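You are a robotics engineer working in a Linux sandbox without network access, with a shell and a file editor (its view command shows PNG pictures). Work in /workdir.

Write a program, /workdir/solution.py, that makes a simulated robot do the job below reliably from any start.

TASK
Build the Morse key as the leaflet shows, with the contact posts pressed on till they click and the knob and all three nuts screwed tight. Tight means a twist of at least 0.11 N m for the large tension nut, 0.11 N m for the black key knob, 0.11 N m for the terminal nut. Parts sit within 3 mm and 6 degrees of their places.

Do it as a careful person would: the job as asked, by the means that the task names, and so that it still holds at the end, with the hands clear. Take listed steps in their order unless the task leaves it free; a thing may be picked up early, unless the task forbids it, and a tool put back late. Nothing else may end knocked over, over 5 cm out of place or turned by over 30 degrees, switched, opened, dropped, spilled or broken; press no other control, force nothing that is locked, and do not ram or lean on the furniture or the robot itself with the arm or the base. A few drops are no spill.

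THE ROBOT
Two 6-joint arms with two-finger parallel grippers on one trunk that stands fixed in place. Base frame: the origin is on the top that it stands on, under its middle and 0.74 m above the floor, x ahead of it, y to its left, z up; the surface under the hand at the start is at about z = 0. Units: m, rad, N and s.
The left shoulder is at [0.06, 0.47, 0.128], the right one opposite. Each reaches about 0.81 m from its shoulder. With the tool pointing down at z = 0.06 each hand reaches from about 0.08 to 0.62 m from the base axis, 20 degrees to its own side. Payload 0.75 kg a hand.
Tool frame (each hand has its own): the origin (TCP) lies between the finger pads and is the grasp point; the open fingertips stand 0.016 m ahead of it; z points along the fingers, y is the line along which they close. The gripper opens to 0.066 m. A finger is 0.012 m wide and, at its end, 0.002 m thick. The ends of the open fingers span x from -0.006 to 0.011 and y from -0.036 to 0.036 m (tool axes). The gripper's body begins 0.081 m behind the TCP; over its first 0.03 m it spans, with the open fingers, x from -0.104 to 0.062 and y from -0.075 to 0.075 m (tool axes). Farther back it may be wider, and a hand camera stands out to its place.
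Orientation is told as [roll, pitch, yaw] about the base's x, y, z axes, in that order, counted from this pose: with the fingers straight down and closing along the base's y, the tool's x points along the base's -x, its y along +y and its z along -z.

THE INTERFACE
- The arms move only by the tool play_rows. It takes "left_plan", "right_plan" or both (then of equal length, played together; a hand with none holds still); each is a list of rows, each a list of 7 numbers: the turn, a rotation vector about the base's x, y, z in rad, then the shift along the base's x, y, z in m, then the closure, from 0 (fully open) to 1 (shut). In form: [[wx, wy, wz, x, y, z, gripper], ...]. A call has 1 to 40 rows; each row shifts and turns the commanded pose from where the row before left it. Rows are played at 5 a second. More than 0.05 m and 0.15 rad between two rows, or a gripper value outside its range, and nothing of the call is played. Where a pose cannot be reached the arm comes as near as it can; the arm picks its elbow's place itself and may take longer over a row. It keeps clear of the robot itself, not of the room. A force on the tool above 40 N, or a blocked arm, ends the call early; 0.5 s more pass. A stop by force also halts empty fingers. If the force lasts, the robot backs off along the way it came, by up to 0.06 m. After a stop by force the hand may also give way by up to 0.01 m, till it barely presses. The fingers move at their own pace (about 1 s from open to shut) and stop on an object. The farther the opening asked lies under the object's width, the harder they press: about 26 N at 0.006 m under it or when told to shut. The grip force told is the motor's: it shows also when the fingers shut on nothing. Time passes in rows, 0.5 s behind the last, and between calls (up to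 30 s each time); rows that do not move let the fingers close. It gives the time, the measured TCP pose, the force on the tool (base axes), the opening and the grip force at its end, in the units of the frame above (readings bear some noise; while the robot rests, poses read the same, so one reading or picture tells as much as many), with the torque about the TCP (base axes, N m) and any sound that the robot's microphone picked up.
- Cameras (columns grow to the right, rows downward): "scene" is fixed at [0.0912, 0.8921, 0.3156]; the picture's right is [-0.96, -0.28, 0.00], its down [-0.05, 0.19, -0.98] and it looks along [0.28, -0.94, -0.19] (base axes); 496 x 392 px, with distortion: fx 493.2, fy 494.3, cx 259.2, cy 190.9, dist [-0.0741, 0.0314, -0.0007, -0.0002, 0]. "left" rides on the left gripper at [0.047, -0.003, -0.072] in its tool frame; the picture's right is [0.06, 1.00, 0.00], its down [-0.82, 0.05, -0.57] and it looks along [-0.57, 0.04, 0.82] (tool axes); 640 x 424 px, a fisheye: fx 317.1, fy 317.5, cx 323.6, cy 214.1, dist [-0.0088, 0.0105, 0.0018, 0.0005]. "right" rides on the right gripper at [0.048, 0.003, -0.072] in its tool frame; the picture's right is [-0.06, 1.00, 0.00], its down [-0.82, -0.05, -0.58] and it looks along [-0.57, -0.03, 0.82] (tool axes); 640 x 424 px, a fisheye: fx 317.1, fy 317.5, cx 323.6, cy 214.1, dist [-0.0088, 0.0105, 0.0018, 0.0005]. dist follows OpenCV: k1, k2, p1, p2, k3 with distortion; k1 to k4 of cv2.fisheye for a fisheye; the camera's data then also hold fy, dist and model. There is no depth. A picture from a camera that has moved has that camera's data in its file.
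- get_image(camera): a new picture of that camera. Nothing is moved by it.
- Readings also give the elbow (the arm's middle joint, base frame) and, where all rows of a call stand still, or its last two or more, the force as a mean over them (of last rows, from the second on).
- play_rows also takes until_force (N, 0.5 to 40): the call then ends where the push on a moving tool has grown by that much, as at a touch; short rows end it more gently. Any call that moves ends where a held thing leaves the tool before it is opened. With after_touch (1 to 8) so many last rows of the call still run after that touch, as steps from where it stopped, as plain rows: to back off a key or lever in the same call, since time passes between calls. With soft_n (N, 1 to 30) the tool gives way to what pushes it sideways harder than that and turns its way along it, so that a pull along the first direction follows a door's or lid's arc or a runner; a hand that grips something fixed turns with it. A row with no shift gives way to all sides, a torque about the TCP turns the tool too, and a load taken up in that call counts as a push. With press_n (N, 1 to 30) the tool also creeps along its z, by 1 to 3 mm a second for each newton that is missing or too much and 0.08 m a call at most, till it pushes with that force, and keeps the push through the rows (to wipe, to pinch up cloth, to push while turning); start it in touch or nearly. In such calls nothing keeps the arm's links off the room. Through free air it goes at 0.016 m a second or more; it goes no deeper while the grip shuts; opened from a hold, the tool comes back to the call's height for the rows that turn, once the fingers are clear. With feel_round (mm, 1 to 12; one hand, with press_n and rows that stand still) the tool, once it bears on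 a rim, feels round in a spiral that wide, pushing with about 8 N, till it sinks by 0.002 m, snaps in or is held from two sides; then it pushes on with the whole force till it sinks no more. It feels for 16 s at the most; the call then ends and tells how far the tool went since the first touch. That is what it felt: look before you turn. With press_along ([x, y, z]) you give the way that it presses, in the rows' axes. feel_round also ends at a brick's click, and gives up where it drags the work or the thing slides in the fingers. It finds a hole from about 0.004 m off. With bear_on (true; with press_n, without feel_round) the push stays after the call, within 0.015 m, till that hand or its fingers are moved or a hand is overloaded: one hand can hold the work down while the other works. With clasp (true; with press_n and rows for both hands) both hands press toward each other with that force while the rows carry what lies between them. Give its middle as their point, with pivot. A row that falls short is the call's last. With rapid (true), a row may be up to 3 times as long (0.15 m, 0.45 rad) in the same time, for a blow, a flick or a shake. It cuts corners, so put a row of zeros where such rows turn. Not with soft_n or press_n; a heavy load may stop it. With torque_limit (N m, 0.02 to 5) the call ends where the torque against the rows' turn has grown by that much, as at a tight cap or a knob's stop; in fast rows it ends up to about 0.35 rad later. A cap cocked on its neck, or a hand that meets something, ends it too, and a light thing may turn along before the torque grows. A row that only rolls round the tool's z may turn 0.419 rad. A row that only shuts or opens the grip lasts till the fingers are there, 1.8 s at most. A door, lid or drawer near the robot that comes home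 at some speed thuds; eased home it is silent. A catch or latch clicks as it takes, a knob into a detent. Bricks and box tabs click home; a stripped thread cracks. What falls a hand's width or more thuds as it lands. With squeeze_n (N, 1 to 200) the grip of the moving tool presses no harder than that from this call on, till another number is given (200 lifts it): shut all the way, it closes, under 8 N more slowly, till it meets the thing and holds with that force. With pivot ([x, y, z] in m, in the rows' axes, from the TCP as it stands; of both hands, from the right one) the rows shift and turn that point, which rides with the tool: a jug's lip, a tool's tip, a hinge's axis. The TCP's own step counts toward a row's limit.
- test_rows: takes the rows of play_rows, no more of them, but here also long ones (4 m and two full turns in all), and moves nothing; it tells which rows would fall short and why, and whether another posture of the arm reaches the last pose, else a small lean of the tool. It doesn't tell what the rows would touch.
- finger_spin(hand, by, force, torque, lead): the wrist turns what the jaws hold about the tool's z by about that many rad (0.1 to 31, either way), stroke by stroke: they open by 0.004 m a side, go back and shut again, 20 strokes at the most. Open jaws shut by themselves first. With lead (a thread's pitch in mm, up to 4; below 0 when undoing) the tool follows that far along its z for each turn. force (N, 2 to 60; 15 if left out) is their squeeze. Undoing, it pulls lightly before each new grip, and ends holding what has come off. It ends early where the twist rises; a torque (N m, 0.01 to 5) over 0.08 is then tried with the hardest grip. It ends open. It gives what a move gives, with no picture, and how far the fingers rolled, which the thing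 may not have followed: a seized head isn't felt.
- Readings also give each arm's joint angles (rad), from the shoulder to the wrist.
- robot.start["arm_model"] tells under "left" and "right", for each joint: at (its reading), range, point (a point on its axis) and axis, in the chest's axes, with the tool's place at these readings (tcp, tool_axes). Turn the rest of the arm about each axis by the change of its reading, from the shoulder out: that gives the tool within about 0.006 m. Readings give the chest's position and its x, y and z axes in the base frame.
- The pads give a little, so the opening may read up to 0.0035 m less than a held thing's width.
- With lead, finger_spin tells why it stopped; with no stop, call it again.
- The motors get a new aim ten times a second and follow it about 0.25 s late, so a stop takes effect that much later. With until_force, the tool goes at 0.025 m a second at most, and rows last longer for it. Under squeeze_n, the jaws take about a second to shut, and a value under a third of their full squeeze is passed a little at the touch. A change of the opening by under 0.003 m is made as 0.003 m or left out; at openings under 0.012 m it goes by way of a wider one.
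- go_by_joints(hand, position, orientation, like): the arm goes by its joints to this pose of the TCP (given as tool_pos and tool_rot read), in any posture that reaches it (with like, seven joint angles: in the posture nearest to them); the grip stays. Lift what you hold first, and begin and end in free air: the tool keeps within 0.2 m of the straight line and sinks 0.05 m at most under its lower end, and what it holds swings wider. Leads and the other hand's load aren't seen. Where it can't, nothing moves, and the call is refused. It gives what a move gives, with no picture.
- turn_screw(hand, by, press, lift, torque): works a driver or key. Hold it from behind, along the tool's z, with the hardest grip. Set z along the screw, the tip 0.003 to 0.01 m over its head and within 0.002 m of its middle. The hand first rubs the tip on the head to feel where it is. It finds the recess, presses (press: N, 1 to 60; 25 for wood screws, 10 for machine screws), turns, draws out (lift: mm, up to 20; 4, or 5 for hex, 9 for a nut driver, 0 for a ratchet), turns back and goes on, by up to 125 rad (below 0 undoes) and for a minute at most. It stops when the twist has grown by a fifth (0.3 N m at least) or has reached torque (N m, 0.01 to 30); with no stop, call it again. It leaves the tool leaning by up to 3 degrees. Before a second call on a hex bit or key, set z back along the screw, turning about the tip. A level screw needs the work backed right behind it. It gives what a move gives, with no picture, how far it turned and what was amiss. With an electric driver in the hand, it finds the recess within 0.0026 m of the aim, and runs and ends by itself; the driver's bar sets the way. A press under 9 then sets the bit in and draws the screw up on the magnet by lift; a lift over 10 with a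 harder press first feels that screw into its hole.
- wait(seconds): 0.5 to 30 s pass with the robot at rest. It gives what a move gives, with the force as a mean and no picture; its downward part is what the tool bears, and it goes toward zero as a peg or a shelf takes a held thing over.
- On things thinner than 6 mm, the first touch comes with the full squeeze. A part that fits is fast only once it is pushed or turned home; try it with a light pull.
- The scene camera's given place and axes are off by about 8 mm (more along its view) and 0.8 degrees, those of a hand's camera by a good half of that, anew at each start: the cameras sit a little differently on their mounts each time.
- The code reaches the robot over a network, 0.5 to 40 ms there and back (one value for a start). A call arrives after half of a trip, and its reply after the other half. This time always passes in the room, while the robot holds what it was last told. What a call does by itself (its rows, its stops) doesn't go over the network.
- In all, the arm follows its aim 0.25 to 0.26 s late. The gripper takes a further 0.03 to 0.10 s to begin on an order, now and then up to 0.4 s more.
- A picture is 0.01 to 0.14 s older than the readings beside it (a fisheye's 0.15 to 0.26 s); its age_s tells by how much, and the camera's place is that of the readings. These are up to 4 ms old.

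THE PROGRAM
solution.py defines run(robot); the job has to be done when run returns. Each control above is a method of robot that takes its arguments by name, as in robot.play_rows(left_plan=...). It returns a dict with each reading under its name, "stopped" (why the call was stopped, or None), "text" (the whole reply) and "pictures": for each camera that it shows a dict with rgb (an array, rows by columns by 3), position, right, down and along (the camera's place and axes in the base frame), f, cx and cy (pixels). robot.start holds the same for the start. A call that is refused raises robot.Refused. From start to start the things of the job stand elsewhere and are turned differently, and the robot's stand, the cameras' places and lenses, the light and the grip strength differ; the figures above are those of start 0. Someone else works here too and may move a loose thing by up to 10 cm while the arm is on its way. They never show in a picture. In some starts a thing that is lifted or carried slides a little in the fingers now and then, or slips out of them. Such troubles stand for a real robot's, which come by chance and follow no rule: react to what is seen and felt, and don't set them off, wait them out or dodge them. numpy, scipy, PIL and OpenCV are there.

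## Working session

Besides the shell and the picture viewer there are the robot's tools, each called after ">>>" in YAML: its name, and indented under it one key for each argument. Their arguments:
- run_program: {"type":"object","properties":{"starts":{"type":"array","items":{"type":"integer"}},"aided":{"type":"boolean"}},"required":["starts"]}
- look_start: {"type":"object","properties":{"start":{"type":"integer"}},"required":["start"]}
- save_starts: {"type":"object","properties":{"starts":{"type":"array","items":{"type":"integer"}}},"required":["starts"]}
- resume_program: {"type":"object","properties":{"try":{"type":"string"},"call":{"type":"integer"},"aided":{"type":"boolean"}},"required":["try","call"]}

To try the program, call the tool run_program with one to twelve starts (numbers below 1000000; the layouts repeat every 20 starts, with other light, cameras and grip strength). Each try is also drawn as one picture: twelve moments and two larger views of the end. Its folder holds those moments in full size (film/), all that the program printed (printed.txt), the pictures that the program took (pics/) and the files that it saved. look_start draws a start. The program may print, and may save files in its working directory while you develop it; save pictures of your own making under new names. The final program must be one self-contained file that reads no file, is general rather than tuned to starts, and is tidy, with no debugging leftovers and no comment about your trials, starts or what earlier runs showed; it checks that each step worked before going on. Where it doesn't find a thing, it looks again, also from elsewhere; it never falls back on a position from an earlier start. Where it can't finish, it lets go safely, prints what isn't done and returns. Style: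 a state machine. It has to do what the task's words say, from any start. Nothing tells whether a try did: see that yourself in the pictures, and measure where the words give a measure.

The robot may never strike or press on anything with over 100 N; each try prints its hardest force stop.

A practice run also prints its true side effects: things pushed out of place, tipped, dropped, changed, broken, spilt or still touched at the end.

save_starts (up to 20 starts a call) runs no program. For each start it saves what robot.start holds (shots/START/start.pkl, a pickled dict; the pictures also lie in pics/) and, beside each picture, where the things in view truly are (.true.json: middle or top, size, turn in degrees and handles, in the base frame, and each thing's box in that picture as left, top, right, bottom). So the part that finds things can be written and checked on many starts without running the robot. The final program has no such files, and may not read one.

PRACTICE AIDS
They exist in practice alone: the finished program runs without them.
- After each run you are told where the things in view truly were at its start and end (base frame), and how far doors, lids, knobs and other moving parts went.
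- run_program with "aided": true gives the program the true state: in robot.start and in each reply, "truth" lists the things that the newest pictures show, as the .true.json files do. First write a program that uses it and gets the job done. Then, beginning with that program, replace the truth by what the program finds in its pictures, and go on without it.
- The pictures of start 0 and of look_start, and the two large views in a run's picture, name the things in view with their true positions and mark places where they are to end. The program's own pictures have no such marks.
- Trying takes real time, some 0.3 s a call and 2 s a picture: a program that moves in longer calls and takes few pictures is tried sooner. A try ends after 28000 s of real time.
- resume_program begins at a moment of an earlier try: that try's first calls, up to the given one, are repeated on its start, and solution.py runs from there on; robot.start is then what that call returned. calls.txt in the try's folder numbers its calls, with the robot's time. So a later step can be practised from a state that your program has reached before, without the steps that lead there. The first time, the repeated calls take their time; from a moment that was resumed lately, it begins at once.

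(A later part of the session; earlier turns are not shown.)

```bash
cd /workdir; ls -R runs/003_start1 | head -80; cat runs/003_start1/calls.txt | cut -c1-200 | head -40; cut -c1-300 runs/003_start1/printed.txt | grep -E "^go|^pic|reach"
```

```text
runs/003_start1:
L00.png
L01.png
L02.png
L03.png
L04.png
L05.png
L06.png
L07.png
L08.png
L09.png
L10.png
L11.png
L12.png
L13.png
L14.png
L15.png
calls.txt
film
film.png
pics
printed.txt
solution.py

runs/003_start1/film:
00_0s.png
01_5s.png
02_5s.png
03_11s.png
04_19s.png
05_19s.png
06_24s.png
07_24s.png
08_30s.png
09_34s.png
10_34s.png
11_34s.png

runs/003_start1/pics:
000_left.json
000_left.png
000_right.json
000_right.png
000_scene.json
000_scene.png
004_right.json
004_right.png
006_right.json
006_right.png
008_right.json
008_right.png
011_right.json
011_right.png
013_right.json
013_right.png
015_right.json
015_right.png
019_left.json
019_left.png
021_left.json
021_left.png
024_left.json
024_left.png
026_left.json
026_left.png
028_left.json
028_left.png
031_left.json
031_left.png
033_left.json
033_left.png
035_left.json
035_left.png
037_left.json
037_left.png
038_scene.json
038_scene.png
1 2.7 s play_rows
2 5.4 s play_rows
3 5.4 s get_image
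4 7.1 s play_rows
5 7.1 s get_image
6 9.4 s play_rows
7 9.4 s get_image
8 11.3 s play_rows
9 11.3 s get_image
10 13.4 s play_rows
11 13.4 s get_image
12 15.3 s play_rows
13 15.3 s get_image
14 18.5 s play_rows
15 21.4 s play_rows
16 21.4 s get_image
17 22.4 s play_rows
18 22.4 s get_image
19 24.2 s play_rows
20 24.2 s get_image
21 25.6 s play_rows
22 25.6 s get_image
23 27.7 s play_rows
24 27.7 s get_image
25 29.6 s play_rows
26 29.6 s get_image
27 30.8 s play_rows
28 30.8 s get_image
29 31.7 s play_rows
30 31.7 s get_image
31 33.5 s play_rows
32 33.5 s get_image
33 33.7 s get_image
go left [0.3, 0.3, 0.25] [0, 0, 0] 2.413029909133911 ['stopped', 'text', 'clock', 'left_tool_pos', 'left_tool_rot', 'left_ft_force', 'left_mean force', 'left_torque', 'left_finger_gap', 'left_grasp_force', 'left_joint angles', 'left_elbow', 'right_tool_pos', 'right_tool_rot', 'right_ft_force', 'righ
go right [0.58, -0.22, 0.25] [0, -0.6, 0] 2.15193247795105 ['stopped', 'text', 'clock', 'left_tool_pos', 'left_tool_rot', 'left_ft_force', 'left_mean force', 'left_torque', 'left_finger_gap', 'left_grasp_force', 'left_joint angles', 'left_elbow', 'right_tool_pos', 'right_tool_rot', 'right_ft_force',
pic 1.8464748859405518 ['stopped', 'text', 'taken', 'truth', 'pictures'] taken
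go right [0.58, -0.12, 0.25] [0, -0.6, 0] 1.6275315284729004 ['stopped', 'text', 'clock', 'left_tool_pos', 'left_tool_rot', 'left_ft_force', 'left_torque', 'left_finger_gap', 'left_grasp_force', 'left_joint angles', 'left_elbow', 'right_tool_pos', 'right_tool_rot', 'right_ft_force', 'right_torque', 
right hand out of reach, approached as far as the arm can: row 4 (row 4: the arm is stretched; short by 0.007 m and 0.0 rad)
pic 1.4247767925262451 ['stopped', 'text', 'taken', 'truth', 'pictures'] taken
go right [0.525, -0.22, 0.17] [0, -0.6, 0] 2.279676914215088 ['stopped', 'text', 'clock', 'left_tool_pos', 'left_tool_rot', 'left_ft_force', 'left_mean force', 'left_torque', 'left_finger_gap', 'left_grasp_force', 'left_joint angles', 'left_elbow', 'right_tool_pos', 'right_tool_rot', 'right_ft_force
pic 1.45070219039917 ['stopped', 'text', 'taken', 'truth', 'pictures'] taken
go right [0.525, -0.12, 0.17] [0, -0.6, 0] 1.7345726490020752 ['stopped', 'text', 'clock', 'left_tool_pos', 'left_tool_rot', 'left_ft_force', 'left_mean force', 'left_torque', 'left_finger_gap', 'left_grasp_force', 'left_joint angles', 'left_elbow', 'right_tool_pos', 'right_tool_rot', 'right_ft_forc
pic 1.709228277206421 ['stopped', 'text', 'taken', 'truth', 'pictures'] taken
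go right [0.47, -0.22, 0.09] [0, -0.6, 0] 1.6454262733459473 ['stopped', 'text', 'clock', 'left_tool_pos', 'left_tool_rot', 'left_ft_force', 'left_mean force', 'left_torque', 'left_finger_gap', 'left_grasp_force', 'left_joint angles', 'left_elbow', 'right_tool_pos', 'right_tool_rot', 'right_ft_force
pic 1.3538014888763428 ['stopped', 'text', 'taken', 'truth', 'pictures'] taken
go right [0.47, -0.12, 0.09] [0, -0.6, 0] 1.4540157318115234 ['stopped', 'text', 'clock', 'left_tool_pos', 'left_tool_rot', 'left_ft_force', 'left_mean force', 'left_torque', 'left_finger_gap', 'left_grasp_force', 'left_joint angles', 'left_elbow', 'right_tool_pos', 'right_tool_rot', 'right_ft_force
pic 1.42850923538208 ['stopped', 'text', 'taken', 'truth', 'pictures'] taken
go right [0.3, -0.35, 0.25] [0, 0, 0] 2.5699729919433594 ['stopped', 'text', 'clock', 'left_tool_pos', 'left_tool_rot', 'left_ft_force', 'left_mean force', 'left_torque', 'left_finger_gap', 'left_grasp_force', 'left_joint angles', 'left_elbow', 'right_tool_pos', 'right_tool_rot', 'right_ft_force', '
go left [0.58, 0.08, 0.25] [0, -0.6, 0] 3.1831722259521484 ['stopped', 'text', 'clock', 'left_tool_pos', 'left_tool_rot', 'left_ft_force', 'left_torque', 'left_finger_gap', 'left_grasp_force', 'left_joint angles', 'left_elbow', 'left hand out of reach, approached as far as the arm can', 'right_tool_
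left hand out of reach, approached as far as the arm can: row 11 (row 11: the arm is stretched; short by 0.011 m and 0.017 rad)
pic 1.4496278762817383 ['stopped', 'text', 'taken', 'truth', 'pictures'] taken
go left [0.58, -0.02, 0.25] [0, -0.6, 0] 0.896538257598877 ['stopped', 'text', 'clock', 'left_tool_pos', 'left_tool_rot', 'left_ft_force', 'left_torque', 'left_finger_gap', 'left_grasp_force', 'left_joint angles', 'left_elbow', 'left hand out of reach, approached as far as the arm can', 'right_tool_
left hand out of reach, approached as far as the arm can: row 1 (row 1: the arm is stretched; short by 0.023 m and 0.017 rad)
pic 1.3515889644622803 ['stopped', 'text', 'taken', 'truth', 'pictures'] taken
go left [0.525, 0.08, 0.17] [0, -0.6, 0] 1.5872538089752197 ['stopped', 'text', 'clock', 'left_tool_pos', 'left_tool_rot', 'left_ft_force', 'left_mean force', 'left_torque', 'left_finger_gap', 'left_grasp_force', 'left_joint angles', 'left_elbow', 'right_tool_pos', 'right_tool_rot', 'right_ft_force'
pic 1.6040470600128174 ['stopped', 'text', 'taken', 'truth', 'pictures'] taken
go left [0.525, -0.02, 0.17] [0, -0.6, 0] 1.1467301845550537 ['stopped', 'text', 'clock', 'left_tool_pos', 'left_tool_rot', 'left_ft_force', 'left_torque', 'left_finger_gap', 'left_grasp_force', 'left_joint angles', 'left_elbow', 'left hand out of reach, approached as far as the arm can', 'right_too
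left hand out of reach, approached as far as the arm can: row 3 (row 3: the arm is stretched; short by 0.017 m and 0.0 rad)
pic 1.3223700523376465 ['stopped', 'text', 'taken', 'truth', 'pictures'] taken
go left [0.47, 0.08, 0.09] [0, -0.6, 0] 1.4879043102264404 ['stopped', 'text', 'clock', 'left_tool_pos', 'left_tool_rot', 'left_ft_force', 'left_mean force', 'left_torque', 'left_finger_gap', 'left_grasp_force', 'left_joint angles', 'left_elbow', 'right_tool_pos', 'right_tool_rot', 'right_ft_force',
pic 1.3446483612060547 ['stopped', 'text', 'taken', 'truth', 'pictures'] taken
go left [0.47, -0.02, 0.09] [0, -0.6, 0] 1.662752628326416 ['stopped', 'text', 'clock', 'left_tool_pos', 'left_tool_rot', 'left_ft_force', 'left_mean force', 'left_torque', 'left_finger_gap', 'left_grasp_force', 'left_joint angles', 'left_elbow', 'right_tool_pos', 'right_tool_rot', 'right_ft_force',
pic 1.6421732902526855 ['stopped', 'text', 'taken', 'truth', 'pictures'] taken
go left [0.33, -0.07, 0.15] [0, 0, 0] 1.2310633659362793 ['stopped', 'text', 'clock', 'left_tool_pos', 'left_tool_rot', 'left_ft_force', 'left_torque', 'left_finger_gap', 'left_grasp_force', 'left_joint angles', 'left_elbow', 'left hand out of reach, approached as far as the arm can', 'right_tool_po
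left hand out of reach, approached as far as the arm can: row 3 (row 3: the arm is stretched; short by 0.023 m and 0.087 rad)
pic 1.4076135158538818 ['stopped', 'text', 'taken', 'truth', 'pictures'] taken
go left [0.33, -0.07, 0.1] [0, 0, 0] 0.8280179500579834 ['stopped', 'text', 'clock', 'left_tool_pos', 'left_tool_rot', 'left_ft_force', 'left_torque', 'left_finger_gap', 'left_grasp_force', 'left_joint angles', 'left_elbow', 'left hand out of reach, approached as far as the arm can', 'right_tool_pos
left hand out of reach, approached as far as the arm can: row 1 (row 1: the arm is stretched; short by 0.018 m and 0.07 rad)
pic 1.3760476112365723 ['stopped', 'text', 'taken', 'truth', 'pictures'] taken
go left [0.33, -0.07, 0.1] [0, 0, -1.2] 1.6902778148651123 ['stopped', 'text', 'clock', 'left_tool_pos', 'left_tool_rot', 'left_ft_force', 'left_torque', 'left_finger_gap', 'left_grasp_force', 'left_joint angles', 'left_elbow', 'left hand out of reach, approached as far as the arm can', 'right_tool_
left hand out of reach, approached as far as the arm can: row 6 (row 6: the arm is stretched; short by 0.009 m and 0.122 rad)
pic 1.4618699550628662 ['stopped', 'text', 'taken', 'truth', 'pictures'] taken
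pic 0.6982173919677734 ['stopped', 'text', 'taken', 'truth', 'pictures'] taken
```

View /workdir/runs/003_start1/film.png

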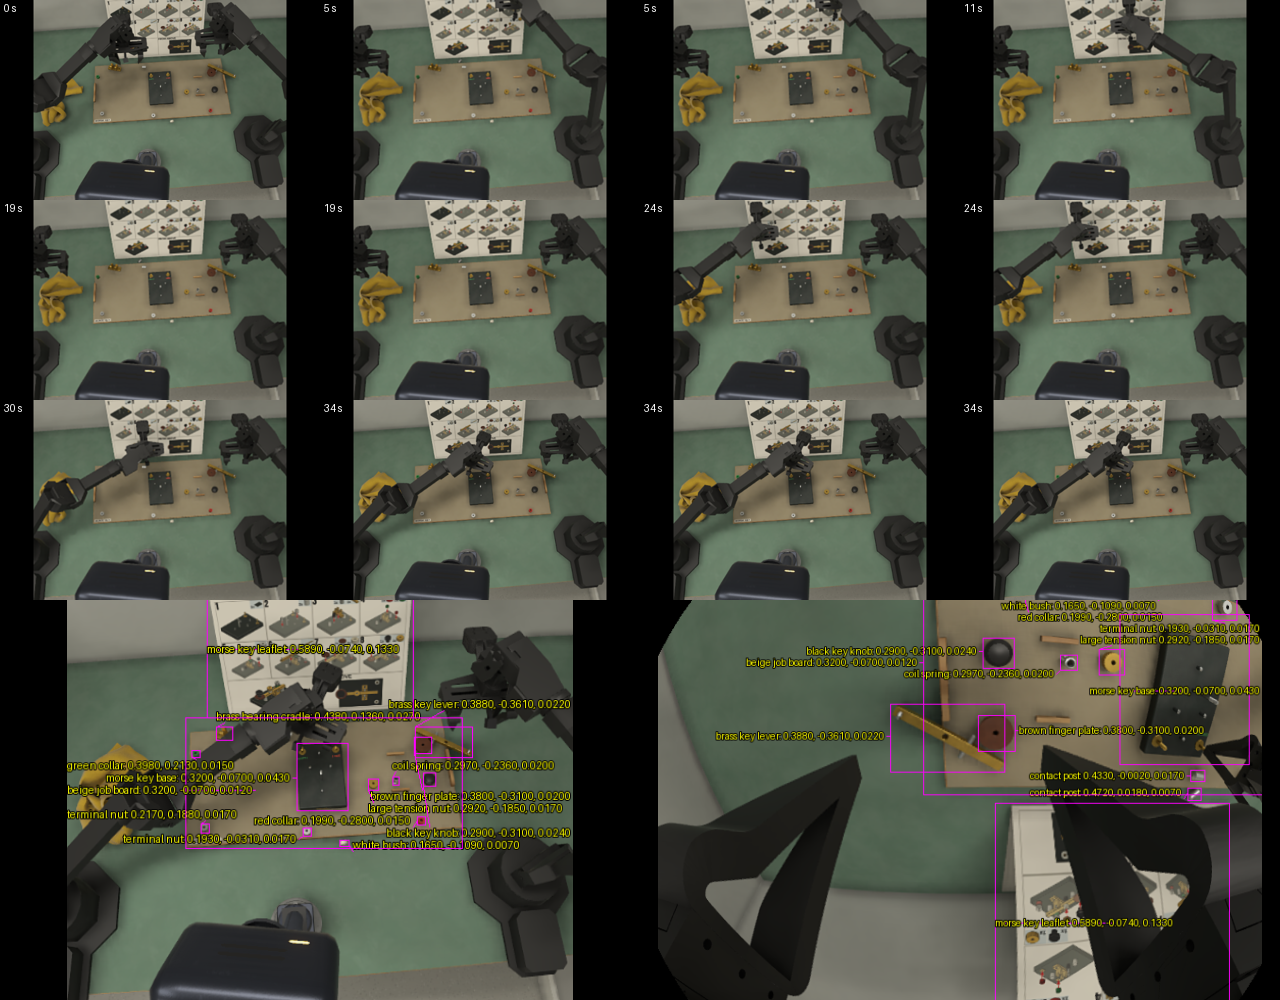

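```bash
cd /workdir; python3 -c "
from PIL import Image
for g,ids in enumerate([[0,1,6,7],[2,3,8,9],[4,5,10,11],[12,13,14]]):
  W=Image.new('RGB',(1920,1272))
  for i,k in enumerate(ids):
    W.paste(Image.open(f'runs/003_start1/L{k:02d}.png').rotate(180).resize((960,636),Image.LANCZOS),((i%2)*960,(i//2)*636))
  W.save(f'tmp/leaf{g}.png')
"

```

```text
(no output)
```

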